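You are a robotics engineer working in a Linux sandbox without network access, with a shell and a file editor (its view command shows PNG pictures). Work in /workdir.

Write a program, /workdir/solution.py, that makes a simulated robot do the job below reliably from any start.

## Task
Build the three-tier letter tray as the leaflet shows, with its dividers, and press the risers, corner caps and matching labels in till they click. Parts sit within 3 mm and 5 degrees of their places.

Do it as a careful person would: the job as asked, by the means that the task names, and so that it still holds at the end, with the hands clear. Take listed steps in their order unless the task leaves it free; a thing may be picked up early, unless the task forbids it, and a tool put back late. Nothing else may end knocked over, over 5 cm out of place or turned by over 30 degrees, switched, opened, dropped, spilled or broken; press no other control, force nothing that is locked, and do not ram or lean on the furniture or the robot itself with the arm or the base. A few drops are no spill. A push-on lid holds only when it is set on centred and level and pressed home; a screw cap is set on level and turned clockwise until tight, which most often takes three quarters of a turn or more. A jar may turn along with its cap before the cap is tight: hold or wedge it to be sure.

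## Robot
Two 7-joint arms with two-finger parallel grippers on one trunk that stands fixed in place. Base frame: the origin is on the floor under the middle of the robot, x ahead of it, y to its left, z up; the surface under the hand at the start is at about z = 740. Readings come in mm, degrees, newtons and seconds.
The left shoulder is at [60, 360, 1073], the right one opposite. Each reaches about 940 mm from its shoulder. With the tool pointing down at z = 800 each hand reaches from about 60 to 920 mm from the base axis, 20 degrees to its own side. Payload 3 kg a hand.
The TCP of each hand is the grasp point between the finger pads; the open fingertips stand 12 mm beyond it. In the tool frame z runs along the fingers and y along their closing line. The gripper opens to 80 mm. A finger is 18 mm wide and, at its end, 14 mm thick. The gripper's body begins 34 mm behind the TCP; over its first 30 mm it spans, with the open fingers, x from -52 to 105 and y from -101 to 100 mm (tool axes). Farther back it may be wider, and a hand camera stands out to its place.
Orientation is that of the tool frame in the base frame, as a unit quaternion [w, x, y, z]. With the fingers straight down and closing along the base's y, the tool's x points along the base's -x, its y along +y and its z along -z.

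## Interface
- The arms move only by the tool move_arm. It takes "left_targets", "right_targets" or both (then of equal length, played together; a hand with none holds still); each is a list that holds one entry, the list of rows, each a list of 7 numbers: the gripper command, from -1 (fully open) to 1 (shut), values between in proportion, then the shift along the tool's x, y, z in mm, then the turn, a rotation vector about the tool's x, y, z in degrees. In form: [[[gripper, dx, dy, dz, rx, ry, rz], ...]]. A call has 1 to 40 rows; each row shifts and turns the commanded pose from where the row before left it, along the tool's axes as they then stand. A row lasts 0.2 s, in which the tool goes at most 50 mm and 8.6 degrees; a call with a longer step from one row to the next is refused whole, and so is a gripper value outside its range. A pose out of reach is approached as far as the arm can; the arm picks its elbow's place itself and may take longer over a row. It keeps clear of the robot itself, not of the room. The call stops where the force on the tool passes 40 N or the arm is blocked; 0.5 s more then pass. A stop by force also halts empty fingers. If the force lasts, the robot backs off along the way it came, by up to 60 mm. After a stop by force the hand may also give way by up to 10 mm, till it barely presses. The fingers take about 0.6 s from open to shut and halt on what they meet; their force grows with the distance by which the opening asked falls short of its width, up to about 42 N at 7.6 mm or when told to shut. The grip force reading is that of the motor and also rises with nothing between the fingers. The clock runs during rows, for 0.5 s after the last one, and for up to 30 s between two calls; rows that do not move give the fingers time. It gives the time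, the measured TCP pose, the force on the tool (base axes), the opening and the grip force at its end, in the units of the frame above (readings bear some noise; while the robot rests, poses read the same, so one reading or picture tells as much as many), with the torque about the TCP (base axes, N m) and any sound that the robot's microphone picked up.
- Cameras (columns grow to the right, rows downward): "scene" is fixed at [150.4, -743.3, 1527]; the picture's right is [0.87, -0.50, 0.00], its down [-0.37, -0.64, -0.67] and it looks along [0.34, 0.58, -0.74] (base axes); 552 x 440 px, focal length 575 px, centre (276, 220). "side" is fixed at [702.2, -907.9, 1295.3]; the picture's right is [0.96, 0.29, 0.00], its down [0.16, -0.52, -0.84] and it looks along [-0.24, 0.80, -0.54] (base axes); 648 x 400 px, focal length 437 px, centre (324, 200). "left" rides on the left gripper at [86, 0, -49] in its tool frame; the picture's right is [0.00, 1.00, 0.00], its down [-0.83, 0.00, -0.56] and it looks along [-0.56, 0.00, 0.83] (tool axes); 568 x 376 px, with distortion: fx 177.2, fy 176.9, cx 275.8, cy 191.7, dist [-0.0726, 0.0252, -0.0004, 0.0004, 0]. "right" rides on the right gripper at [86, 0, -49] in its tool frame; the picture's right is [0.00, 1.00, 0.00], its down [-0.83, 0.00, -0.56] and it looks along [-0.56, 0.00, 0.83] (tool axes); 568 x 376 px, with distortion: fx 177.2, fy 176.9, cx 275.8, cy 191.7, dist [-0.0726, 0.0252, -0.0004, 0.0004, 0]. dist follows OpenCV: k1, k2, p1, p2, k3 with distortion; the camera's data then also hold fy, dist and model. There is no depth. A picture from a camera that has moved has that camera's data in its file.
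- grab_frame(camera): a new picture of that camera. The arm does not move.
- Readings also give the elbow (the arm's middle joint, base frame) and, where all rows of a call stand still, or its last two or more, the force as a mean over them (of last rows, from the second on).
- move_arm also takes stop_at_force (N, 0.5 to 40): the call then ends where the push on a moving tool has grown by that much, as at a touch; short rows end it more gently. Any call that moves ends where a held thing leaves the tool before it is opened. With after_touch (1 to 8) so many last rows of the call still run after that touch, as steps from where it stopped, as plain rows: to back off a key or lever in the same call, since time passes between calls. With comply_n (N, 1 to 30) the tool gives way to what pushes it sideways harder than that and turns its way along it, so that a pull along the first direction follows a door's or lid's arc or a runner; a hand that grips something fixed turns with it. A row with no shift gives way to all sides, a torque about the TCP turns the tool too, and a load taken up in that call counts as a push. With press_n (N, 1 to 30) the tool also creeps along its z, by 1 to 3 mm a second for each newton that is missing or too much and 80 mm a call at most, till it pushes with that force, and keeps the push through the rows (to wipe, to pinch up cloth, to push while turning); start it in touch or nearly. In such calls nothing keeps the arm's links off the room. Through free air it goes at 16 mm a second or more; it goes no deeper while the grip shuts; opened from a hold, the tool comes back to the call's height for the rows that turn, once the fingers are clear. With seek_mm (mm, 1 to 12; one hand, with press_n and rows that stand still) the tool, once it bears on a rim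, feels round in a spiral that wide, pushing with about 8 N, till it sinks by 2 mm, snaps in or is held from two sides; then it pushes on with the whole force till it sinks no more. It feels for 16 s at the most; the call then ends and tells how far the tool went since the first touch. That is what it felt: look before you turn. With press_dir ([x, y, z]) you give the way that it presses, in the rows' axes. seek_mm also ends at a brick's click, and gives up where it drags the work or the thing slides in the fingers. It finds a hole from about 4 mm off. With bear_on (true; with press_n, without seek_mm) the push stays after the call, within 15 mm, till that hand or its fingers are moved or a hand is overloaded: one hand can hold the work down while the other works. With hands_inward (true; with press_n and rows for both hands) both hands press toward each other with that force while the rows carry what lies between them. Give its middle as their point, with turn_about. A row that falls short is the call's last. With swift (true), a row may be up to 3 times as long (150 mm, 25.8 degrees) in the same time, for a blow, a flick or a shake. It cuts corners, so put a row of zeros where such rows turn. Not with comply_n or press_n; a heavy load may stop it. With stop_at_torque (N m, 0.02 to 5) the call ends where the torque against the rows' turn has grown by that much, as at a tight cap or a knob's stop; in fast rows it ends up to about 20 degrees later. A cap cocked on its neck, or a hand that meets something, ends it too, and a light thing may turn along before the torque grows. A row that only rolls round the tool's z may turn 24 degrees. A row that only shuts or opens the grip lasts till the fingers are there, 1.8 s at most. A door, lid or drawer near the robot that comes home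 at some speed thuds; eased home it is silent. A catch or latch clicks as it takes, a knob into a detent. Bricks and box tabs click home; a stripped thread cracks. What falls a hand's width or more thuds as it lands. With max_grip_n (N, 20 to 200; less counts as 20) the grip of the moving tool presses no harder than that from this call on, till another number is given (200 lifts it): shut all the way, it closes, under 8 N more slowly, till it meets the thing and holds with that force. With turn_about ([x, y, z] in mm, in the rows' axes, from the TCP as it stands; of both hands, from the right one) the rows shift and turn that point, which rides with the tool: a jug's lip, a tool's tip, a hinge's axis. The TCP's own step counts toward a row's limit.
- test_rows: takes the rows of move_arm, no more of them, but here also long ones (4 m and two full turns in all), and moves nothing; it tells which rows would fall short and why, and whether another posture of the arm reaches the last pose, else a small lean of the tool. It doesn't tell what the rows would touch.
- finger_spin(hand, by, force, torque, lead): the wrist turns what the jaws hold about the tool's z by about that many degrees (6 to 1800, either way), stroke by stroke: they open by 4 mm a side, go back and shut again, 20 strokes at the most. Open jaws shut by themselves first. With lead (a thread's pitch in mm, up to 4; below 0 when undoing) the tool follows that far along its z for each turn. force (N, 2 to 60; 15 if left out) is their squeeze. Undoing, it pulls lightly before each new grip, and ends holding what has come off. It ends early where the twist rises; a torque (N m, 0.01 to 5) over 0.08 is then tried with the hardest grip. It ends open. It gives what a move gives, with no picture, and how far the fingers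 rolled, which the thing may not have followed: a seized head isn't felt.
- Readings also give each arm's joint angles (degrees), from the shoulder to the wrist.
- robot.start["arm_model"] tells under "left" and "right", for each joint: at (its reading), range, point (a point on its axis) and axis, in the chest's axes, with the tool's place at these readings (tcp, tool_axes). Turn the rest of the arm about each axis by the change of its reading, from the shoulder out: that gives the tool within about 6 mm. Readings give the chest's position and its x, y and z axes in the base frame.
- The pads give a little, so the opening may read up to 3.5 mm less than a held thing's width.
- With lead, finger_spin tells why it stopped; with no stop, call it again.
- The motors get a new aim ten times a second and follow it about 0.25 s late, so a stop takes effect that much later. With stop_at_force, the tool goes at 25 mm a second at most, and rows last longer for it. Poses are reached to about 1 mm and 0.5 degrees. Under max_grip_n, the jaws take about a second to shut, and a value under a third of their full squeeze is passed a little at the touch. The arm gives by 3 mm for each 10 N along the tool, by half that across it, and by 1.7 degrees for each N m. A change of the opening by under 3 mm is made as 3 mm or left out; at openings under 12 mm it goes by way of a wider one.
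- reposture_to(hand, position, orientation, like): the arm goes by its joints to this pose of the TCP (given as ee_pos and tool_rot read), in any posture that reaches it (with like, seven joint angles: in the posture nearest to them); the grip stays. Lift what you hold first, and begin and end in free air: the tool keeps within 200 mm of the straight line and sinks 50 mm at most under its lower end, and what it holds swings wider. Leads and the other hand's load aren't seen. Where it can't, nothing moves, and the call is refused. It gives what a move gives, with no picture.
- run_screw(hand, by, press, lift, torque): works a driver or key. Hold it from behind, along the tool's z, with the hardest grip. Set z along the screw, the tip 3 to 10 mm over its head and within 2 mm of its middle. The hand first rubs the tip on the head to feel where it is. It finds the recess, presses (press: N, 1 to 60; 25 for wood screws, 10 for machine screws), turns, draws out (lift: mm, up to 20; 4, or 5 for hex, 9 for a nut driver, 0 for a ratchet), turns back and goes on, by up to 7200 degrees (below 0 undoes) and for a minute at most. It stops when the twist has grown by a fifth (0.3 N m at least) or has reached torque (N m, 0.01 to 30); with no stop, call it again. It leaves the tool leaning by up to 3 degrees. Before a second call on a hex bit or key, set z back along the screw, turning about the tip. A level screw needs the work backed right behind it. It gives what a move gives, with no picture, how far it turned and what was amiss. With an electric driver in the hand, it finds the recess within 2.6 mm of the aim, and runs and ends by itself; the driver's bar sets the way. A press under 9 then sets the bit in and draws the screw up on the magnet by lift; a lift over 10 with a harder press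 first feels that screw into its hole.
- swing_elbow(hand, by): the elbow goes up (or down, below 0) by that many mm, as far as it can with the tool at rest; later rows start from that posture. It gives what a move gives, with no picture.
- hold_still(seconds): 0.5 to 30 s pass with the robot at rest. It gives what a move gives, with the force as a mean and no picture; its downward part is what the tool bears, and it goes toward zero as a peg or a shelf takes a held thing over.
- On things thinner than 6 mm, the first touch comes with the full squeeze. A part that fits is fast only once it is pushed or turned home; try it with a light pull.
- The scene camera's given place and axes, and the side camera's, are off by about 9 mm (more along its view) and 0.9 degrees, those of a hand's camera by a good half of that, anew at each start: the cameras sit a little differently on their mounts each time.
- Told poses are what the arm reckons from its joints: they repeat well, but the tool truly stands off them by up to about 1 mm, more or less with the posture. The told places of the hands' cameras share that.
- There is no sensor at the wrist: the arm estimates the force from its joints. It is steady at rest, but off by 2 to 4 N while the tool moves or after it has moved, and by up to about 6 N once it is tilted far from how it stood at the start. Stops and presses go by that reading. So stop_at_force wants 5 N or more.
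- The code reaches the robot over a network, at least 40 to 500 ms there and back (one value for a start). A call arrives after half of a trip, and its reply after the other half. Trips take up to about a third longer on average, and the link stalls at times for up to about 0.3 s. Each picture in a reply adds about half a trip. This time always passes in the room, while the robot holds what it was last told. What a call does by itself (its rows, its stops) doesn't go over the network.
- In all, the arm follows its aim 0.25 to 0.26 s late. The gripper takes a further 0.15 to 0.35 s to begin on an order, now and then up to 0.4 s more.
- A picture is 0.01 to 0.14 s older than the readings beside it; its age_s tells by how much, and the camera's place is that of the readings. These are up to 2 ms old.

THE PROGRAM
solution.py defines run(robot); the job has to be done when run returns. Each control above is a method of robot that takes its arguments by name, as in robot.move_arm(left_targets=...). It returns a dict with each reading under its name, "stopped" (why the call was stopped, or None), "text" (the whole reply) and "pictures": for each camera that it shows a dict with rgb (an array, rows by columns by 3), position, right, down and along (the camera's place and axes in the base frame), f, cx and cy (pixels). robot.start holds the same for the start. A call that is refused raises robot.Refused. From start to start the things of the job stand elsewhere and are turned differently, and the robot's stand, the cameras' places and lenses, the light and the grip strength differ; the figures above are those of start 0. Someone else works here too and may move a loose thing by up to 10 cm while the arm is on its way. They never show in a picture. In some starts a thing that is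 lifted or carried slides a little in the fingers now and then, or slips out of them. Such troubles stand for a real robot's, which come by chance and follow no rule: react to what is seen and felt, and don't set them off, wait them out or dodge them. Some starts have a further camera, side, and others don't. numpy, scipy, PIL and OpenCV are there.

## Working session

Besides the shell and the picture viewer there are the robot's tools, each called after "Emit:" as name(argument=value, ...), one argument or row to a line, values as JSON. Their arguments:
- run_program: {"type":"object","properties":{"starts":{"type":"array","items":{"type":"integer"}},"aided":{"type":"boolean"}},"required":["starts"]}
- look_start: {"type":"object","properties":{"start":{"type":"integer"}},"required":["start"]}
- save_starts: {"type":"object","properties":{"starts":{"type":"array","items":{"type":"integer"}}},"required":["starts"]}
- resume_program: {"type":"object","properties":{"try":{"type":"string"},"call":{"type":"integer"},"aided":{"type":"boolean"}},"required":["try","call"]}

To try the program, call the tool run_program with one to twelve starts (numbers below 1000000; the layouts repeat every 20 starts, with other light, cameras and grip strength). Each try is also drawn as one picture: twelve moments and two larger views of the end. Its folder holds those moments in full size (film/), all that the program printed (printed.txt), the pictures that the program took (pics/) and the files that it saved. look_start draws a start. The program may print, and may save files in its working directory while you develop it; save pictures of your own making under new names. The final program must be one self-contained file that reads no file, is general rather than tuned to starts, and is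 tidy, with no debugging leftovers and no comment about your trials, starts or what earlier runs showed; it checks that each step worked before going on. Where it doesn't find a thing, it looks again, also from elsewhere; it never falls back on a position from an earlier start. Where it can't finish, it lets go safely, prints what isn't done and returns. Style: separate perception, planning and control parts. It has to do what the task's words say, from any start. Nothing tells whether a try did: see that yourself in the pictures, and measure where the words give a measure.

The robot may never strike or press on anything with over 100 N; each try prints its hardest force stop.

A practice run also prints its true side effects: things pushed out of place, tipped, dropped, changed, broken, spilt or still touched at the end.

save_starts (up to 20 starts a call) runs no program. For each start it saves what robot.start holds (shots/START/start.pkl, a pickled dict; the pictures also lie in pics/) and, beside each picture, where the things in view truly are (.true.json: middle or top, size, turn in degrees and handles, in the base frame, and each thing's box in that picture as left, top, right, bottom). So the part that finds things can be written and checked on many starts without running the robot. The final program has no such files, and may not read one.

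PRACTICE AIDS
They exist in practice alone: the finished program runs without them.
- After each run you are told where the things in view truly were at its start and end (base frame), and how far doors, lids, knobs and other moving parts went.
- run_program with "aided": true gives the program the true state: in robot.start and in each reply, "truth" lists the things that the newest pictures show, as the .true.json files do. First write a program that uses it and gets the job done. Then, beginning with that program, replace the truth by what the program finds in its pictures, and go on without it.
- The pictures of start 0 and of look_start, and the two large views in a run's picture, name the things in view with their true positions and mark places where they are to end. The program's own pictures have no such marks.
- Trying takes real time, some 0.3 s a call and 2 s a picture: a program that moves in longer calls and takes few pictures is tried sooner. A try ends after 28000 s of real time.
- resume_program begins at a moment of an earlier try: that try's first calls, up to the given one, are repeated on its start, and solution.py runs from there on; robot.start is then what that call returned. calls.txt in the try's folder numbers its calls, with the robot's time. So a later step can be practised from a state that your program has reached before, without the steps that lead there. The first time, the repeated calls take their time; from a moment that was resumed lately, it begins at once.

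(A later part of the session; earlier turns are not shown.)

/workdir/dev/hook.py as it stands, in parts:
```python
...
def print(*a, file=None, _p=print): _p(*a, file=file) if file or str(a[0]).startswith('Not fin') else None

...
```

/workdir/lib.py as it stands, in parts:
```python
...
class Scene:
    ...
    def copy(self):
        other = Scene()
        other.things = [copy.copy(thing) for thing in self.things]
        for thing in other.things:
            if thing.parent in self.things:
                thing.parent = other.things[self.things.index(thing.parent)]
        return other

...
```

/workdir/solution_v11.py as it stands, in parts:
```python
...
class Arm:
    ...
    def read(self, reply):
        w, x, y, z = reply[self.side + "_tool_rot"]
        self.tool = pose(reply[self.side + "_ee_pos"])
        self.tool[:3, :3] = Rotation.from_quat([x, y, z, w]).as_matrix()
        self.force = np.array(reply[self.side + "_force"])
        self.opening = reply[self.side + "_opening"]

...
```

Emit:
run_program(
  starts=[529,530,531,532,533,534,535,536,537,538,539,540],
)

```text
start 529: the program ran to its end; ended at 1494 s after 768 calls; force stops 0; side effects: none; picture: runs/042_start529/film.png
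truly, at the start (base frame, mm): teal letter tray middle [490.0, -30.0, 756.0], turned -90.0 degrees; orange letter tray middle [457.0, 380.0, 755.0], turned 120.0 degrees; cream letter tray middle [470.0, -436.0, 755.0], turned -2.0 degrees; tray divider middle [529.0, 162.0, 765.0], turned -2.0 degrees; tray divider middle [528.0, -237.0, 765.0], turned 0.0 degrees; aluminium riser middle [324.0, 115.0, 777.0], turned -92.0 degrees; aluminium riser middle [325.0, -183.0, 777.0], turned -90.0 degrees; aluminium riser middle [374.0, 113.0, 777.0], turned -92.0 degrees; aluminium riser middle [375.0, -183.0, 777.0], turned -90.0 degrees; teal label tab middle [323.0, 169.0, 760.0], turned -2.0 degrees; aluminium riser middle [424.0, 112.0, 777.0], turned -92.0 degrees; aluminium riser middle [425.0, -183.0, 777.0], turned -90.0 degrees; aluminium riser middle [474.0, 110.0, 777.0], turned -92.0 degrees; aluminium riser middle [475.0, -183.0, 777.0], turned -90.0 degrees; orange label tab middle [322.0, -237.0, 760.0], turned 0.0 degrees; corner cap middle [524.0, 109.0, 756.0], turned -92.0 degrees
truly, at the end (base frame, mm): teal letter tray middle [487.0, -26.0, 756.0], turned -93.0 degrees; orange letter tray middle [488.0, -26.0, 829.0], turned -93.0 degrees; cream letter tray middle [488.0, -26.0, 901.0], turned -93.0 degrees; tray divider middle [533.0, -29.0, 909.0], turned -93.0 degrees; tray divider middle [464.0, -26.0, 909.0], turned 87.0 degrees; aluminium riser middle [595.0, 57.0, 795.0], turned 27.0 degrees; aluminium riser middle [595.0, 57.0, 867.0], turned 58.0 degrees; aluminium riser middle [586.0, -119.0, 795.0], turned 147.0 degrees; aluminium riser middle [587.0, -119.0, 867.0], turned 41.0 degrees; teal label tab middle [377.0, -21.0,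 762.0], turned -93.0 degrees; aluminium riser middle [399.0, 66.0, 795.0], turned -62.0 degrees; aluminium riser middle [399.0, 66.0, 867.0], turned -137.0 degrees; aluminium riser middle [391.0, -110.0, 795.0], turned 42.0 degrees; aluminium riser middle [391.0, -109.0, 867.0], turned 178.0 degrees; orange label tab middle [378.0, -21.0, 834.0], turned 87.0 degrees; corner cap middle [400.0, 66.0, 918.0], turned -2.0 degrees
orange label: the part slipped out of the fingers
orange label: the orange label is not where it was

start 530: the program ran to its end; ended at 1085 s after 603 calls; force stops 0; side effects: none; picture: runs/042_start530/film.png
truly, at the start (base frame, mm): teal letter tray middle [519.0, 16.0, 756.0], turned -81.0 degrees; orange letter tray middle [578.0, 414.0, 755.0], turned -109.0 degrees; cream letter tray middle [431.0, -450.0, 755.0], turned -8.0 degrees; tray divider middle [528.0, 227.0, 765.0], turned 0.0 degrees; tray divider middle [528.0, -187.0, 765.0], turned 0.0 degrees; aluminium riser middle [325.0, 173.0, 777.0], turned -90.0 degrees; aluminium riser middle [325.0, -133.0, 777.0], turned -90.0 degrees; aluminium riser middle [375.0, 173.0, 777.0], turned -90.0 degrees; aluminium riser middle [375.0, -133.0, 777.0], turned -90.0 degrees; teal label tab middle [322.0, 227.0, 760.0], turned 0.0 degrees; aluminium riser middle [425.0, 173.0, 777.0], turned -90.0 degrees; aluminium riser middle [425.0, -133.0, 777.0], turned -90.0 degrees; aluminium riser middle [475.0, 173.0, 777.0], turned -90.0 degrees; aluminium riser middle [475.0, -133.0, 777.0], turned -90.0 degrees; orange label tab middle [322.0, -187.0, 760.0], turned 0.0 degrees; corner cap middle [507.0, 254.0, 749.0], turned -63.0 degrees
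truly, at the end (base frame, mm): teal letter tray middle [515.0, 14.0, 756.0], turned -81.0 degrees; orange letter tray middle [516.0, 13.0, 829.0], turned -81.0 degrees; cream letter tray middle [516.0, 13.0, 901.0], turned -81.0 degrees; tray divider middle [492.0, 9.0, 909.0], turned -81.0 degrees; tray divider middle [561.0, 20.0, 909.0], turned 99.0 degrees; aluminium riser middle [603.0, 117.0, 795.0], turned 39.0 degrees; aluminium riser middle [604.0, 117.0, 867.0], turned 84.0 degrees; aluminium riser middle [632.0, -57.0, 867.0], turned 130.0 degrees; aluminium riser middle [438.0, -88.0, 795.0], turned -51.0 degrees; teal label tab middle [406.0, -4.0, 762.0], turned -80.0 degrees; aluminium riser middle [410.0, 85.0, 867.0], turned -171.0 degrees; aluminium riser middle [631.0, -57.0, 795.0], turned 144.0 degrees; aluminium riser middle [438.0, -88.0, 867.0], turned 160.0 degrees; aluminium riser middle [410.0, 86.0, 795.0], turned 69.0 degrees; orange label tab middle [407.0, -4.0, 834.0], turned 99.0 degrees; corner cap middle [632.0, -58.0, 918.0], turned -159.0 degrees

start 531: the program ran to its end; ended at 1625 s after 895 calls; force stops 0; side effects: none; picture: runs/042_start531/film.png
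truly, at the start (base frame, mm): teal letter tray middle [465.0, 23.0, 756.0], turned -83.0 degrees; orange letter tray middle [439.0, 442.0, 755.0], turned -103.0 degrees; cream letter tray middle [419.0, -372.0, 755.0], turned -68.0 degrees; tray divider middle [528.0, 227.0, 765.0], turned 0.0 degrees; tray divider middle [528.0, -187.0, 765.0], turned 0.0 degrees; aluminium riser middle [325.0, 173.0, 777.0], turned -90.0 degrees; aluminium riser middle [325.0, -133.0, 777.0], turned -90.0 degrees; aluminium riser middle [375.0, 173.0, 777.0], turned -90.0 degrees; aluminium riser middle [375.0, -133.0, 777.0], turned -90.0 degrees; teal label tab middle [322.0, 227.0, 760.0], turned 0.0 degrees; aluminium riser middle [425.0, 173.0, 777.0], turned -90.0 degrees; aluminium riser middle [425.0, -133.0, 777.0], turned -90.0 degrees; aluminium riser middle [475.0, 173.0, 777.0], turned -90.0 degrees; aluminium riser middle [475.0, -133.0, 777.0], turned -90.0 degrees; orange label tab middle [322.0, -187.0, 760.0], turned 0.0 degrees; corner cap middle [525.0, 173.0, 756.0], turned -90.0 degrees
truly, at the end (base frame, mm): teal letter tray middle [466.0, 22.0, 756.0], turned -85.0 degrees; orange letter tray middle [466.0, 22.0, 829.0], turned -85.0 degrees; cream letter tray middle [466.0, 22.0, 901.0], turned -85.0 degrees; tray divider middle [511.0, 26.0, 909.0], turned -85.0 degrees; tray divider middle [441.0, 20.0, 909.0], turned 95.0 degrees; aluminium riser middle [560.0, 119.0, 795.0], turned 34.0 degrees; aluminium riser middle [561.0, 119.0, 867.0], turned -129.0 degrees; aluminium riser middle [365.0, 101.0, 867.0], turned -159.0 degrees; aluminium riser middle [382.0, -74.0, 795.0], turned -159.0 degrees; teal label tab middle [356.0, 12.0, 762.0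], turned -84.0 degrees; aluminium riser middle [381.0, -74.0, 867.0], turned -55.0 degrees; aluminium riser middle [577.0, -56.0, 867.0], turned -10.0 degrees; aluminium riser middle [365.0, 101.0, 795.0], turned -175.0 degrees; aluminium riser middle [577.0, -56.0, 795.0], turned -85.0 degrees; orange label tab middle [356.0, 12.0, 834.0], turned 95.0 degrees; corner cap middle [365.0, 101.0, 918.0], turned -84.0 degrees
riser: the part slipped out of the fingers
riser: the left hand met something
cap: the cream tray does not show under the cap
cap: the cream tray does not show under the cap

start 532: the program ran to its end; ended at 1274 s after 608 calls; force stops 0; side effects: none; picture: runs/042_start532/film.png
truly, at the start (base frame, mm): teal letter tray middle [461.0, 18.0, 756.0], turned -94.0 degrees; orange letter tray middle [531.0, 455.0, 755.0], turned -140.0 degrees; cream letter tray middle [431.0, -371.0, 755.0], turned -15.0 degrees; tray divider middle [532.0, 222.0, 765.0], turned -1.0 degrees; tray divider middle [528.0, -187.0, 765.0], turned 0.0 degrees; aluminium riser middle [328.0, 172.0, 777.0], turned -91.0 degrees; aluminium riser middle [325.0, -133.0, 777.0], turned -90.0 degrees; aluminium riser middle [378.0, 171.0, 777.0], turned -91.0 degrees; aluminium riser middle [375.0, -133.0, 777.0], turned -90.0 degrees; teal label tab middle [326.0, 226.0, 760.0], turned -1.0 degrees; aluminium riser middle [428.0, 170.0, 777.0], turned -91.0 degrees; aluminium riser middle [425.0, -133.0, 777.0], turned -90.0 degrees; aluminium riser middle [478.0, 169.0, 777.0], turned -91.0 degrees; aluminium riser middle [475.0, -133.0, 777.0], turned -90.0 degrees; orange label tab middle [322.0, -187.0, 760.0], turned 0.0 degrees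; corner cap middle [484.0, 257.0, 749.0], turned 141.0 degrees
truly, at the end (base frame, mm): teal letter tray middle [462.0, 16.0, 756.0], turned -94.0 degrees; orange letter tray middle [462.0, 17.0, 829.0], turned -94.0 degrees; cream letter tray middle [463.0, 17.0, 901.0], turned -94.0 degrees; tray divider middle [438.0, 19.0, 909.0], turned -94.0 degrees; tray divider middle [508.0, 14.0, 909.0], turned 86.0 degrees; aluminium riser middle [571.0, 96.0, 795.0], turned -109.0 degrees; aluminium riser middle [572.0, 96.0, 867.0], turned 54.0 degrees; aluminium riser middle [558.0, -79.0, 795.0], turned -124.0 degrees; aluminium riser middle [377.0, 111.0, 867.0], turned -79.0 degrees; teal label tab middle [352.0, 25.0, 762.0], turned -94.0 degrees; aluminium riser middle [376.0, 111.0, 795.0], turned -63.0 degrees; aluminium riser middle [363.0, -64.0, 867.0], turned 176.0 degrees; aluminium riser middle [559.0, -79.0, 867.0], turned 176.0 degrees; aluminium riser middle [363.0, -64.0, 795.0], turned 41.0 degrees; orange label tab middle [352.0, 25.0, 834.0], turned 85.0 degrees; corner cap middle [572.0, 97.0, 918.0], turned -163.0 degrees

start 533: the program ran to its end; ended at 1290 s after 703 calls; force stops 0; side effects: none; picture: runs/042_start533/film.png
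truly, at the start (base frame, mm): teal letter tray middle [488.0, 15.0, 756.0], turned -93.0 degrees; orange letter tray middle [447.0, 453.0, 755.0], turned 104.0 degrees; cream letter tray middle [469.0, -449.0, 755.0], turned -140.0 degrees; tray divider middle [534.0, 226.0, 765.0], turned 0.0 degrees; tray divider middle [528.0, -187.0, 765.0], turned 0.0 degrees; aluminium riser middle [331.0, 170.0, 777.0], turned -90.0 degrees; aluminium riser middle [325.0, -133.0, 777.0], turned -90.0 degrees; aluminium riser middle [381.0, 171.0, 777.0], turned -90.0 degrees; aluminium riser middle [375.0, -133.0, 777.0], turned -90.0 degrees; teal label tab middle [328.0, 224.0, 760.0], turned 0.0 degrees; aluminium riser middle [431.0, 171.0, 777.0], turned -90.0 degrees; aluminium riser middle [425.0, -133.0, 777.0], turned -90.0 degrees; aluminium riser middle [481.0, 172.0, 777.0], turned -90.0 degrees; aluminium riser middle [475.0, -133.0, 777.0], turned -90.0 degrees; orange label tab middle [322.0, -187.0, 760.0], turned 0.0 degrees; corner cap middle [526.0, 259.0, 749.0], turned 175.0 degrees
truly, at the end (base frame, mm): teal letter tray middle [488.0, 15.0, 756.0], turned -93.0 degrees; orange letter tray middle [488.0, 14.0, 829.0], turned -93.0 degrees; cream letter tray middle [489.0, 14.0, 901.0], turned -93.0 degrees; tray divider middle [464.0, 16.0, 909.0], turned -93.0 degrees; tray divider middle [534.0, 12.0, 909.0], turned 87.0 degrees; aluminium riser middle [596.0, 97.0, 795.0], turned -64.0 degrees; aluminium riser middle [596.0, 96.0, 867.0], turned -48.0 degrees; aluminium riser middle [400.0, 108.0, 795.0], turned -110.0 degrees; aluminium riser middle [390.0, -68.0, 795.0], turned 131.0 degrees; teal label tab middle [378.0, 21.0, 762.0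], turned -93.0 degrees; aluminium riser middle [391.0, -68.0, 867.0], turned 162.0 degrees; aluminium riser middle [586.0, -79.0, 867.0], turned -139.0 degrees; aluminium riser middle [401.0, 108.0, 867.0], turned -138.0 degrees; aluminium riser middle [586.0, -79.0, 795.0], turned -93.0 degrees; orange label tab middle [378.0, 21.0, 834.0], turned 87.0 degrees; corner cap middle [597.0, 96.0, 918.0], turned -129.0 degrees

start 534: the program ran to its end; ended at 1165 s after 633 calls; force stops 0; side effects: none; picture: runs/042_start534/film.png
truly, at the start (base frame, mm): teal letter tray middle [455.0, -25.0, 756.0], turned -97.0 degrees; orange letter tray middle [471.0, 381.0, 755.0], turned 153.0 degrees; cream letter tray middle [463.0, -430.0, 755.0], turned 79.0 degrees; tray divider middle [528.0, 177.0, 765.0], turned 0.0 degrees; tray divider middle [528.0, -237.0, 765.0], turned 0.0 degrees; aluminium riser middle [325.0, 123.0, 777.0], turned -90.0 degrees; aluminium riser middle [325.0, -183.0, 777.0], turned -90.0 degrees; aluminium riser middle [375.0, 123.0, 777.0], turned -90.0 degrees; aluminium riser middle [375.0, -183.0, 777.0], turned -90.0 degrees; teal label tab middle [322.0, 177.0, 760.0], turned 0.0 degrees; aluminium riser middle [425.0, 123.0, 777.0], turned -90.0 degrees; aluminium riser middle [425.0, -183.0, 777.0], turned -90.0 degrees; aluminium riser middle [475.0, 123.0, 777.0], turned -90.0 degrees; aluminium riser middle [475.0, -183.0, 777.0], turned -90.0 degrees; orange label tab middle [322.0, -237.0, 760.0], turned 0.0 degrees; corner cap middle [525.0, 123.0, 756.0], turned -90.0 degrees
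truly, at the end (base frame, mm): teal letter tray middle [399.0, -13.0, 756.0], turned -99.0 degrees; orange letter tray middle [399.0, -12.0, 829.0], turned -99.0 degrees; cream letter tray middle [398.0, -13.0, 901.0], turned -99.0 degrees; tray divider middle [443.0, -20.0, 909.0], turned -99.0 degrees; tray divider middle [374.0, -9.0, 909.0], turned 81.0 degrees; aluminium riser middle [514.0, 58.0, 795.0], turned -114.0 degrees; aluminium riser middle [514.0, 59.0, 867.0], turned -99.0 degrees; aluminium riser middle [487.0, -116.0, 795.0], turned -68.0 degrees; aluminium riser middle [488.0, -115.0, 867.0], turned -159.0 degrees; teal label tab middle [290.0, 4.0, 762.0], turned -99.0 degrees; aluminium riser middle [321.0, 88.0, 795.0], turned -113.0 degrees; aluminium riser middle [294.0, -85.0, 867.0], turned -143.0 degrees; aluminium riser middle [294.0, -86.0, 795.0], turned -68.0 degrees; aluminium riser middle [321.0, 89.0, 867.0], turned 172.0 degrees; orange label tab middle [290.0, 4.0, 834.0], turned 81.0 degrees; corner cap middle [293.0, -86.0, 918.0], turned -24.0 degrees

start 535: the program ran to its end; ended at 1292 s after 678 calls; force stops 0; side effects: none; picture: runs/042_start535/film.png
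truly, at the start (base frame, mm): teal letter tray middle [490.0, 20.0, 756.0], turned -90.0 degrees; orange letter tray middle [399.0, 455.0, 755.0], turned 50.0 degrees; cream letter tray middle [441.0, -380.0, 755.0], turned -86.0 degrees; tray divider middle [528.0, 227.0, 765.0], turned 0.0 degrees; tray divider middle [529.0, -169.0, 765.0], turned 1.0 degrees; aluminium riser middle [325.0, 173.0, 777.0], turned -90.0 degrees; aluminium riser middle [326.0, -118.0, 777.0], turned -89.0 degrees; aluminium riser middle [375.0, 173.0, 777.0], turned -90.0 degrees; aluminium riser middle [376.0, -117.0, 777.0], turned -89.0 degrees; teal label tab middle [322.0, 227.0, 760.0], turned 0.0 degrees; aluminium riser middle [425.0, 173.0, 777.0], turned -90.0 degrees; aluminium riser middle [426.0, -117.0, 777.0], turned -89.0 degrees; aluminium riser middle [475.0, 173.0, 777.0], turned -90.0 degrees; aluminium riser middle [476.0, -116.0, 777.0], turned -89.0 degrees; orange label tab middle [324.0, -172.0, 760.0], turned 1.0 degrees; corner cap middle [522.0, 145.0, 749.0], turned -136.0 degrees
truly, at the end (base frame, mm): teal letter tray middle [488.0, 22.0, 756.0], turned -91.0 degrees; orange letter tray middle [489.0, 22.0, 829.0], turned -91.0 degrees; cream letter tray middle [490.0, 22.0, 901.0], turned -91.0 degrees; tray divider middle [465.0, 23.0, 909.0], turned -91.0 degrees; tray divider middle [535.0, 22.0, 909.0], turned 89.0 degrees; aluminium riser middle [593.0, 108.0, 795.0], turned 28.0 degrees; aluminium riser middle [594.0, 108.0, 867.0], turned -76.0 degrees; aluminium riser middle [590.0, -68.0, 867.0], turned -90.0 degrees; aluminium riser middle [394.0, -64.0, 795.0], turned -77.0 degrees; teal label tab middle [378.0, 25.0, 762.0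], turned -91.0 degrees; aluminium riser middle [398.0, 112.0, 867.0], turned -137.0 degrees; aluminium riser middle [397.0, 112.0, 795.0], turned 73.0 degrees; aluminium riser middle [394.0, -64.0, 867.0], turned 164.0 degrees; aluminium riser middle [590.0, -68.0, 795.0], turned -91.0 degrees; orange label tab middle [379.0, 25.0, 834.0], turned 89.0 degrees; corner cap middle [594.0, 108.0, 918.0], turned 89.0 degrees
orange tray: the orange tray is not where it was

start 536: the program ran to its end; ended at 1170 s after 613 calls; force stops 0; side effects: none; picture: runs/042_start536/film.png
truly, at the start (base frame, mm): teal letter tray middle [479.0, 19.0, 756.0], turned -85.0 degrees; orange letter tray middle [500.0, 464.0, 755.0], turned 116.0 degrees; cream letter tray middle [441.0, -418.0, 755.0], turned 17.0 degrees; tray divider middle [525.0, 217.0, 765.0], turned -1.0 degrees; tray divider middle [538.0, -180.0, 765.0], turned -1.0 degrees; aluminium riser middle [321.0, 167.0, 777.0], turned -91.0 degrees; aluminium riser middle [336.0, -121.0, 777.0], turned -91.0 degrees; aluminium riser middle [371.0, 166.0, 777.0], turned -91.0 degrees; aluminium riser middle [386.0, -122.0, 777.0], turned -91.0 degrees; teal label tab middle [319.0, 221.0, 760.0], turned -1.0 degrees; aluminium riser middle [421.0, 165.0, 777.0], turned -91.0 degrees; aluminium riser middle [436.0, -123.0, 777.0], turned -91.0 degrees; aluminium riser middle [471.0, 164.0, 777.0], turned -91.0 degrees; aluminium riser middle [486.0, -125.0, 777.0], turned -91.0 degrees; orange label tab middle [332.0, -175.0, 760.0], turned -1.0 degrees; corner cap middle [521.0, 163.0, 756.0], turned -91.0 degrees
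truly, at the end (base frame, mm): teal letter tray middle [473.0, 22.0, 756.0], turned -87.0 degrees; orange letter tray middle [473.0, 22.0, 829.0], turned -87.0 degrees; cream letter tray middle [474.0, 22.0, 901.0], turned -87.0 degrees; tray divider middle [519.0, 24.0, 909.0], turned -87.0 degrees; tray divider middle [449.0, 20.0, 909.0], turned 93.0 degrees; aluminium riser middle [571.0, 115.0, 795.0], turned -102.0 degrees; aluminium riser middle [571.0, 115.0, 867.0], turned -131.0 degrees; aluminium riser middle [375.0, 104.0, 795.0], turned -117.0 degrees; aluminium riser middle [580.0, -61.0, 795.0], turned 154.0 degrees; teal label tab middle [362.0, 16.0, 762.0], turned -87.0 degrees; aluminium riser middle [581.0, -61.0, 867.0], turned -42.0 degrees; aluminium riser middle [376.0, 104.0, 867.0], turned 18.0 degrees; aluminium riser middle [385.0, -71.0, 795.0], turned 109.0 degrees; aluminium riser middle [385.0, -71.0, 867.0], turned -147.0 degrees; orange label tab middle [363.0, 16.0, 834.0], turned 93.0 degrees; corner cap middle [376.0, 104.0, 918.0], turned -177.0 degrees

start 537: the program ran to its end; ended at 1239 s after 643 calls; force stops 0; side effects: none; picture: runs/042_start537/film.png
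truly, at the start (base frame, mm): teal letter tray middle [480.0, 22.0, 756.0], turned 101.0 degrees; orange letter tray middle [458.0, 447.0, 755.0], turned 152.0 degrees; cream letter tray middle [478.0, -451.0, 755.0], turned 97.0 degrees; tray divider middle [528.0, 227.0, 765.0], turned 0.0 degrees; tray divider middle [528.0, -187.0, 765.0], turned 0.0 degrees; aluminium riser middle [325.0, 173.0, 777.0], turned -90.0 degrees; aluminium riser middle [325.0, -133.0, 777.0], turned -90.0 degrees; aluminium riser middle [375.0, 173.0, 777.0], turned -90.0 degrees; aluminium riser middle [375.0, -133.0, 777.0], turned -90.0 degrees; teal label tab middle [322.0, 227.0, 760.0], turned 0.0 degrees; aluminium riser middle [425.0, 173.0, 777.0], turned -90.0 degrees; aluminium riser middle [425.0, -133.0, 777.0], turned -90.0 degrees; aluminium riser middle [475.0, 173.0, 777.0], turned -90.0 degrees; aluminium riser middle [475.0, -133.0, 777.0], turned -90.0 degrees; orange label tab middle [322.0, -187.0, 760.0], turned 0.0 degrees; corner cap middle [525.0, 173.0, 756.0], turned -90.0 degrees
truly, at the end (base frame, mm): teal letter tray middle [481.0, 21.0, 756.0], turned 101.0 degrees; orange letter tray middle [482.0, 21.0, 829.0], turned 101.0 degrees; cream letter tray middle [483.0, 21.0, 901.0], turned 101.0 degrees; tray divider middle [507.0, 25.0, 909.0], turned -79.0 degrees; tray divider middle [438.0, 12.0, 909.0], turned 101.0 degrees; aluminium riser middle [397.0, -85.0, 795.0], turned 10.0 degrees; aluminium riser middle [397.0, -85.0, 867.0], turned -108.0 degrees; aluminium riser middle [590.0, -49.0, 867.0], turned -80.0 degrees; aluminium riser middle [363.0, 88.0, 795.0], turned 70.0 degrees; teal label tab middle [590.0, 41.0, 762.0],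 turned -79.0 degrees; aluminium riser middle [557.0, 124.0, 867.0], turned 176.0 degrees; aluminium riser middle [589.0, -48.0, 795.0], turned -81.0 degrees; aluminium riser middle [556.0, 125.0, 795.0], turned 70.0 degrees; aluminium riser middle [364.0, 88.0, 867.0], turned -4.0 degrees; orange label tab middle [590.0, 41.0, 834.0], turned 101.0 degrees; corner cap middle [590.0, -48.0, 918.0], turned -20.0 degrees
orange tray: the orange tray is not where it was

start 538: the program ran to its end; ended at 1440 s after 701 calls; force stops 0; side effects: none; picture: runs/042_start538/film.png
truly, at the start (base frame, mm): teal letter tray middle [473.0, 17.0, 756.0], turned -94.0 degrees; orange letter tray middle [399.0, 400.0, 755.0], turned -175.0 degrees; cream letter tray middle [427.0, -412.0, 755.0], turned -19.0 degrees; tray divider middle [528.0, 227.0, 765.0], turned 0.0 degrees; tray divider middle [528.0, -187.0, 765.0], turned 0.0 degrees; aluminium riser middle [325.0, 173.0, 777.0], turned -90.0 degrees; aluminium riser middle [325.0, -133.0, 777.0], turned -90.0 degrees; aluminium riser middle [375.0, 173.0, 777.0], turned -90.0 degrees; aluminium riser middle [375.0, -133.0, 777.0], turned -90.0 degrees; teal label tab middle [322.0, 227.0, 760.0], turned 0.0 degrees; aluminium riser middle [425.0, 173.0, 777.0], turned -90.0 degrees; aluminium riser middle [425.0, -133.0, 777.0], turned -90.0 degrees; aluminium riser middle [475.0, 173.0, 777.0], turned -90.0 degrees; aluminium riser middle [475.0, -133.0, 777.0], turned -90.0 degrees; orange label tab middle [322.0, -187.0, 760.0], turned 0.0 degrees; corner cap middle [525.0, 173.0, 756.0], turned -90.0 degrees
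truly, at the end (base frame, mm): teal letter tray middle [473.0, 19.0, 756.0], turned -94.0 degrees; orange letter tray middle [474.0, 18.0, 829.0], turned -94.0 degrees; cream letter tray middle [474.0, 18.0, 901.0], turned -94.0 degrees; tray divider middle [449.0, 20.0, 909.0], turned -94.0 degrees; tray divider middle [519.0, 15.0, 909.0], turned 86.0 degrees; aluminium riser middle [583.0, 99.0, 795.0], turned -110.0 degrees; aluminium riser middle [583.0, 99.0, 867.0], turned 26.0 degrees; aluminium riser middle [387.0, 113.0, 795.0], turned -172.0 degrees; aluminium riser middle [374.0, -62.0, 795.0], turned -63.0 degrees; teal label tab middle [363.0, 27.0, 762.0], turned -94.0 degrees; aluminium riser middle [375.0, -63.0, 867.0], turned -64.0 degrees; aluminium riser middle [570.0, -77.0, 867.0], turned -4.0 degrees; aluminium riser middle [388.0, 113.0, 867.0], turned -124.0 degrees; aluminium riser middle [570.0, -77.0, 795.0], turned -98.0 degrees; orange label tab middle [364.0, 27.0, 834.0], turned 86.0 degrees; corner cap middle [375.0, -63.0, 918.0], turned 161.0 degrees
riser: the part slipped out of the fingers

start 539: the program ran to its end; ended at 1189 s after 609 calls; force stops 0; side effects: none; picture: runs/042_start539/film.png
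truly, at the start (base frame, mm): teal letter tray middle [525.0, 53.0, 756.0], turned 87.0 degrees; orange letter tray middle [524.0, 485.0, 755.0], turned 38.0 degrees; cream letter tray middle [462.0, -315.0, 755.0], turned 106.0 degrees; tray divider middle [528.0, 277.0, 765.0], turned 0.0 degrees; tray divider middle [528.0, -137.0, 765.0], turned 0.0 degrees; aluminium riser middle [325.0, 223.0, 777.0], turned -90.0 degrees; aluminium riser middle [325.0, -83.0, 777.0], turned -90.0 degrees; aluminium riser middle [375.0, 223.0, 777.0], turned -90.0 degrees; aluminium riser middle [375.0, -83.0, 777.0], turned -90.0 degrees; teal label tab middle [322.0, 277.0, 760.0], turned 0.0 degrees; aluminium riser middle [425.0, 223.0, 777.0], turned -90.0 degrees; aluminium riser middle [425.0, -83.0, 777.0], turned -90.0 degrees; aluminium riser middle [475.0, 223.0, 777.0], turned -90.0 degrees; aluminium riser middle [475.0, -83.0, 777.0], turned -90.0 degrees; orange label tab middle [322.0, -137.0, 760.0], turned 0.0 degrees; corner cap middle [493.0, 192.0, 749.0], turned -86.0 degrees
truly, at the end (base frame, mm): teal letter tray middle [524.0, 52.0, 756.0], turned 86.0 degrees; orange letter tray middle [525.0, 52.0, 829.0], turned 86.0 degrees; cream letter tray middle [525.0, 52.0, 901.0], turned 86.0 degrees; tray divider middle [550.0, 50.0, 909.0], turned -94.0 degrees; tray divider middle [480.0, 55.0, 909.0], turned 86.0 degrees; aluminium riser middle [416.0, -29.0, 795.0], turned 11.0 degrees; aluminium riser middle [416.0, -29.0, 867.0], turned 116.0 degrees; aluminium riser middle [427.0, 146.0, 867.0], turned 147.0 degrees; aluminium riser middle [612.0, -41.0, 867.0], turned -153.0 degrees; teal label tab middle [634.0, 45.0, 762.0], turned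 86.0 degrees; aluminium riser middle [623.0, 134.0, 867.0], turned -18.0 degrees; aluminium riser middle [426.0, 146.0, 795.0], turned 146.0 degrees; aluminium riser middle [622.0, 134.0, 795.0], turned -139.0 degrees; aluminium riser middle [611.0, -41.0, 795.0], turned -51.0 degrees; orange label tab middle [635.0, 45.0, 834.0], turned 87.0 degrees; corner cap middle [417.0, -29.0, 918.0], turned -75.0 degrees

start 540: the program ran to its end; ended at 1359 s after 707 calls; force stops 0; side effects: none; picture: runs/042_start540/film.png
truly, at the start (base frame, mm): teal letter tray middle [540.0, -30.0, 756.0], turned -90.0 degrees; orange letter tray middle [617.0, 400.0, 755.0], turned 33.0 degrees; cream letter tray middle [451.0, -414.0, 755.0], turned -173.0 degrees; tray divider middle [578.0, 177.0, 765.0], turned 0.0 degrees; tray divider middle [578.0, -237.0, 765.0], turned 0.0 degrees; aluminium riser middle [375.0, 123.0, 777.0], turned -90.0 degrees; aluminium riser middle [375.0, -183.0, 777.0], turned -90.0 degrees; aluminium riser middle [425.0, 123.0, 777.0], turned -90.0 degrees; aluminium riser middle [425.0, -183.0, 777.0], turned -90.0 degrees; teal label tab middle [372.0, 177.0, 760.0], turned 0.0 degrees; aluminium riser middle [475.0, 123.0, 777.0], turned -90.0 degrees; aluminium riser middle [475.0, -183.0, 777.0], turned -90.0 degrees; aluminium riser middle [525.0, 123.0, 777.0], turned -90.0 degrees; aluminium riser middle [525.0, -183.0, 777.0], turned -90.0 degrees; orange label tab middle [372.0, -237.0, 760.0], turned 0.0 degrees; corner cap middle [575.0, 123.0, 756.0], turned -90.0 degrees
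truly, at the end (base frame, mm): teal letter tray middle [538.0, -25.0, 756.0], turned -91.0 degrees; orange letter tray middle [539.0, -26.0, 829.0], turned -91.0 degrees; cream letter tray middle [539.0, -26.0, 901.0], turned -91.0 degrees; tray divider middle [584.0, -27.0, 909.0], turned -91.0 degrees; tray divider middle [514.0, -26.0, 909.0], turned 89.0 degrees; aluminium riser middle [643.0, 61.0, 795.0], turned -78.0 degrees; aluminium riser middle [643.0, 61.0, 867.0], turned -91.0 degrees; aluminium riser middle [447.0, 64.0, 795.0], turned -121.0 degrees; aluminium riser middle [640.0, -115.0, 867.0], turned -118.0 degrees; teal label tab middle [428.0, -24.0, 762.0], turned -91.0 degrees; aluminium riser middle [447.0, 64.0, 867.0], turned -46.0 degrees; aluminium riser middle [444.0, -112.0, 795.0], turned -106.0 degrees; aluminium riser middle [444.0, -112.0, 867.0], turned 179.0 degrees; aluminium riser middle [640.0, -115.0, 795.0], turned -92.0 degrees; orange label tab middle [428.0, -24.0, 834.0], turned 89.0 degrees; corner cap middle [448.0, 63.0, 918.0], turned -166.0 degrees
riser: the part slipped out of the fingers
riser: the part slipped out of the fingers
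```

```bash
cd /workdir && ls runs/042_start531 runs/042_start531/film | head -40; python3 -c "
from PIL import Image; import glob
for f in sorted(glob.glob('runs/042_start531/film/*'))[-3:]: print(f,Image.open(f).size)"; ls runs/042_start531/pics | tail -4; tail -3 runs/042_start531/calls.txt | cut -c1-200
```

```text
runs/042_start531:
calls.txt
film
film.png
pics
printed.txt
solution.py

runs/042_start531/film:
00_0s.png
01_43s.png
02_130s.png
03_191s.png
04_266s.png
05_373s.png
06_586s.png
07_807s.png
08_997s.png
09_1167s.png
10_1443s.png
11_1625s.png
runs/042_start531/film/09_1167s.png (640, 400)
runs/042_start531/film/10_1443s.png (640, 400)
runs/042_start531/film/11_1625s.png (640, 400)
930_left.json
930_left.png
941_left.json
941_left.png
893 1619.9 s move_arm
894 1624.1 s move_arm
895 1624.9 s reposture_to
```

View /workdir/runs/042_start531/film.png

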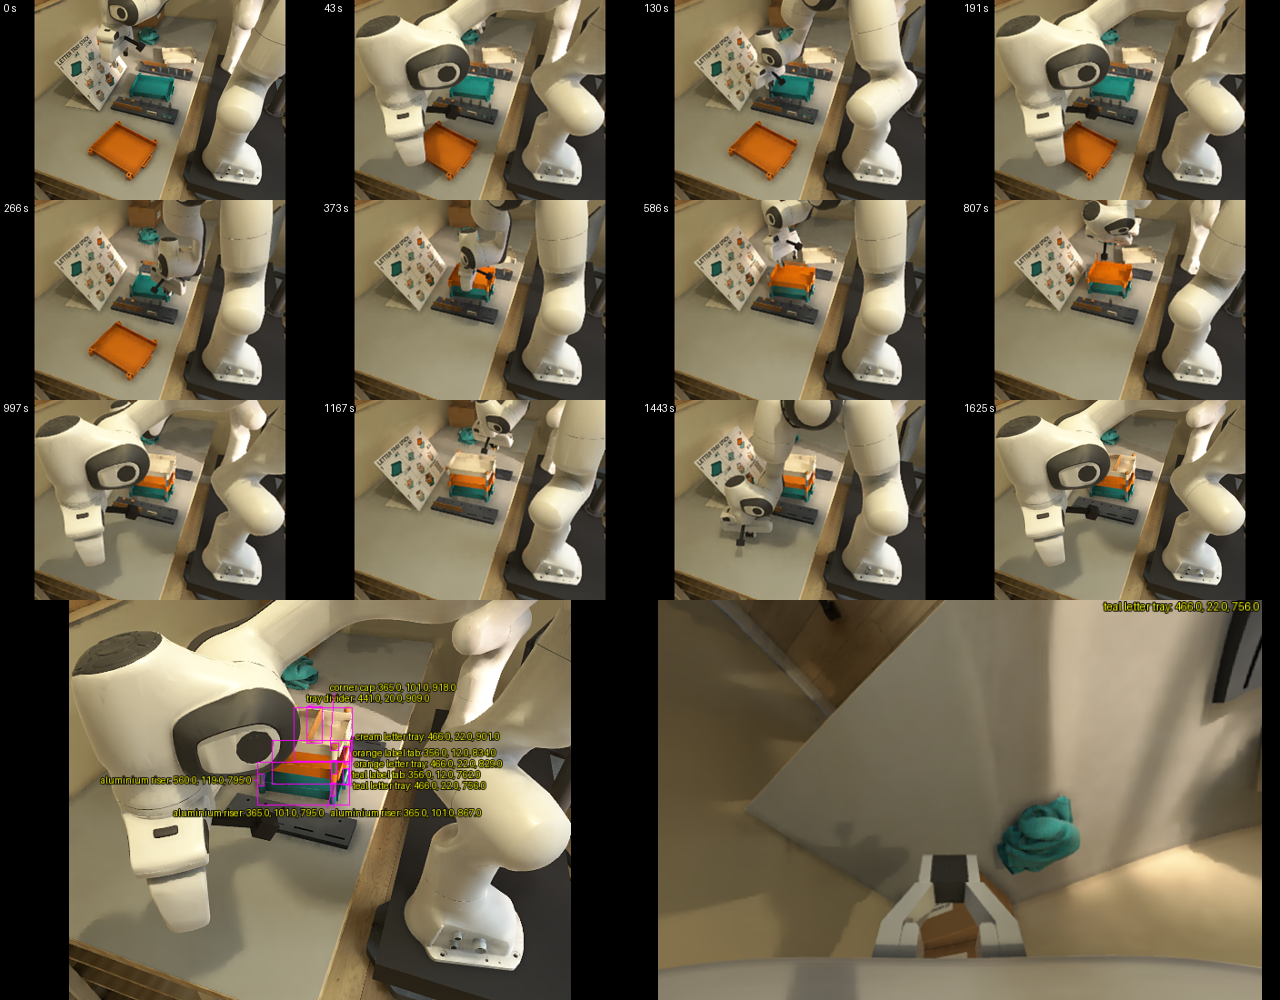

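```bash
cd /workdir && cat > ends.py <<'E'
import sys,glob,cv2,numpy as np,os
ims=[]
for d in sorted(glob.glob(f'runs/{sys.argv[1]}_start*')):
    fs=sorted(glob.glob(d+'/pics/*.png'),key=lambda f:int(os.path.basename(f).split('_')[0]))
    im=cv2.imread(fs[int(sys.argv[2]) if len(sys.argv)>2 else -1])[10:330,30:540].copy()
    cv2.putText(im,d[-3:],(4,20),0,0.7,(0,255,255),2); ims.append(im)
while len(ims)%3: ims.append(0*ims[0])
cv2.imwrite('v/ends.png',np.vstack([np.hstack(ims[i:i+3]) for i in range(0,len(ims),3)]))
E
python3 ends.py 042
```

```text
(no output)
```

View /workdir/v/ends.png

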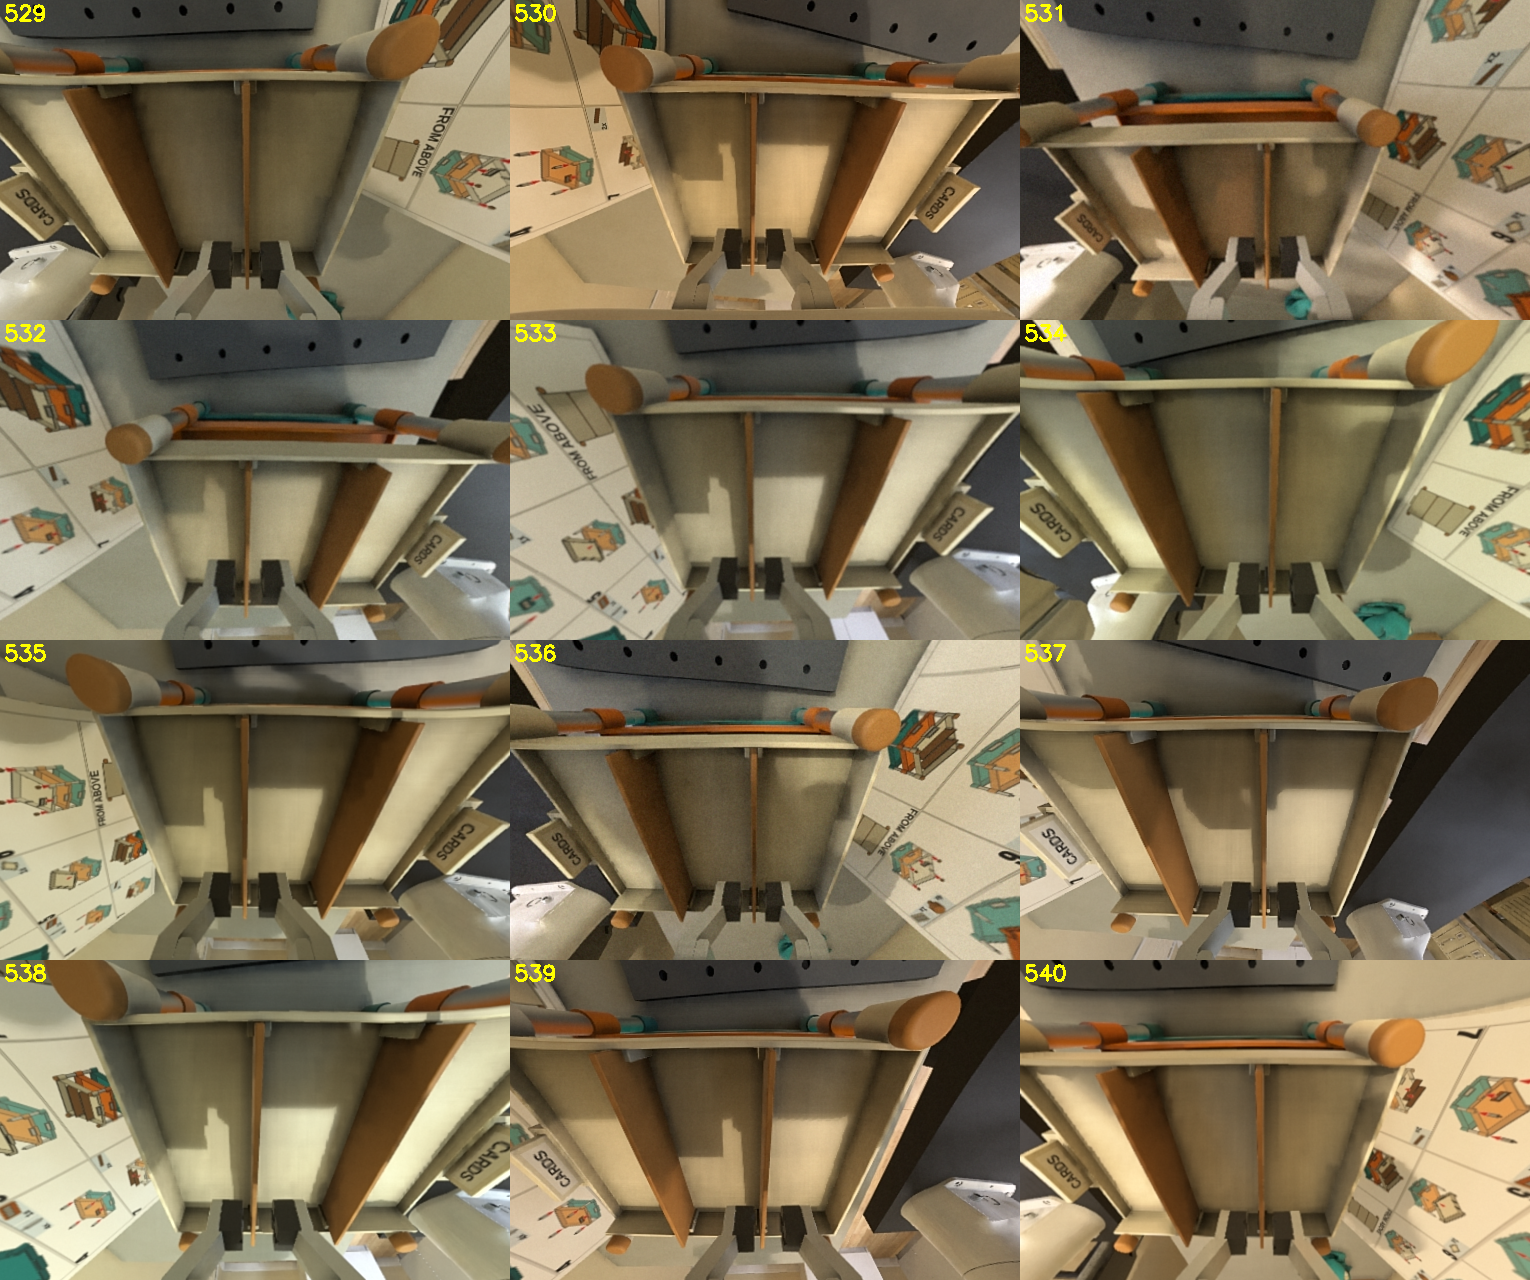

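```bash
cd /workdir; cat > t129.py <<'E'
import glob,re,numpy as np,collections
S=collections.defaultdict(list)
for f in sorted(glob.glob('runs/03[2-9]_*/log.txt')+glob.glob('runs/04*/log.txt')):
    if '461' in f: continue
    t=open(f).read()
    for m in re.finditer(r'\[(\d+)\]   held (\w+ ?\w*) \[.*\n\[\d+\]   refit (\w+) tray \[.*?\] (\S+) (\S+)',t):
        S[m[3],m[2].split()[-1]].append((float(m[4]),int(m[5]),f[5:17],int(m[1])))
for k,v in sorted(S.items()):
    s=np.array([x[0] for x in v]); print(k,len(v),np.percentile(s,(0,1,5,25,50)).round(2))
    print('    ',[x for x in sorted(v)[:7] if x[0]<0.56])
E
python3 t129.py; grep -n "grab\|^7[0-9][0-9] " runs/042_start531/calls.txt | head -0; ls runs/042_start531/pics/*.png | xargs -n1 basename | sort -n | tr '\n' ' ' | cut -c1-1800
```

```text
('cream', 'cap') 408 [0.37 0.51 0.6  0.73 0.8 ]
     [(0.37, 77, '037_start504', 450), (0.5, 213, '037_start502', 592), (0.5, 290, '041_start523', 847), (0.51, 258, '036_start486', 794), (0.51, 277, '034_start463', 576), (0.51, 278, '034_start460', 521), (0.52, 214, '037_start495', 606)]
('cream', 'divider') 247 [0.1  0.33 0.54 0.72 0.77]
     [(0.1, 63, '037_start497', 629), (0.1, 90, '037_start497', 599), (0.18, 158, '039_start497', 610), (0.5, 599, '034_start463', 800), (0.5, 607, '034_start463', 773), (0.51, 596, '034_start463', 824), (0.51, 616, '034_start463', 787)]
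('cream', 'label') 101 [0.61 0.63 0.68 0.78 0.83]
     []
('orange', 'label') 152 [0.65 0.67 0.72 0.77 0.82]
     []
('orange', 'riser') 406 [0.5  0.57 0.63 0.73 0.79]
     [(0.5, 148, '040_start514', 334), (0.52, 217, '036_start482', 398)]
('orange', 'tray') 93 [0.63 0.65 0.69 0.76 0.8 ]
     []
('teal', 'label') 106 [0.63 0.64 0.69 0.78 0.82]
     []
('teal', 'riser') 380 [0.15 0.57 0.64 0.75 0.82]
     [(0.15, 32, '032_start414', 83), (0.55, 378, '035_start477', 183)]
('teal', 'tray') 94 [0.64 0.65 0.69 0.76 0.81]
     []
000_left.png 000_right.png 000_scene.png 000_side.png 008_left.png 012_left.png 016_left.png 020_left.png 023_left.png 029_right.png 033_right.png 037_right.png 041_right.png 044_right.png 050_right.png 054_right.png 061_left.png 070_left.png 085_left.png 092_right.png 101_right.png 115_right.png 121_left.png 130_left.png 146_left.png 152_left.png 166_left.png 183_left.png 190_right.png 198_right.png 215_right.png 221_left.png 230_left.png 247_left.png 252_left.png 262_left.png 278_left.png 284_right.png 292_right.png 309_right.png 314_right.png 325_right.png 342_right.png 347_left.png 361_left.png 364_left.png 367_left.png 373_left.png 376_left.png 382_left.png 396_left.png 399_left.png 402_left.png 408_left.png 418_left.png 423_left.png 440_left.png 443_left.png 450_left.png 458_left.png 461_right.png 472_right.png 488_right.png 494_right.png 503_right.png 508_left.png 516_left.png 533_left.png 538_right.png 546_right.png 563_right.png 568_right.png 576_right.png 593_right.png 598_right.png 606_right.png 617_right.png 623_left.png 631_left.png 649_left.png 655_left.png 665_left.png 681_left.png 686_left.png 698_left.png 711_left.png 715_right.png 718_right.png 721_right.png 725_left.png 729_right.png 732_right.png 736_right.png 740_left.png 744_right.png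 747_right.png 750_right.png 762_left.png 765_left.png 771_left.png 784_left.png 788_right.png 791_right.png 794_right.png 798_left.png 802_right.png 805_right.png 808_right.png 813_left.png 817_right.png 820_right.png 823_right.png 835_left.png 838_left.png 843_left.png 852_left.png 864_left.png 869_right.png 877_right.png 893_right.png 909_left.png 917_left.png 930_left.png 941_left.png 
```

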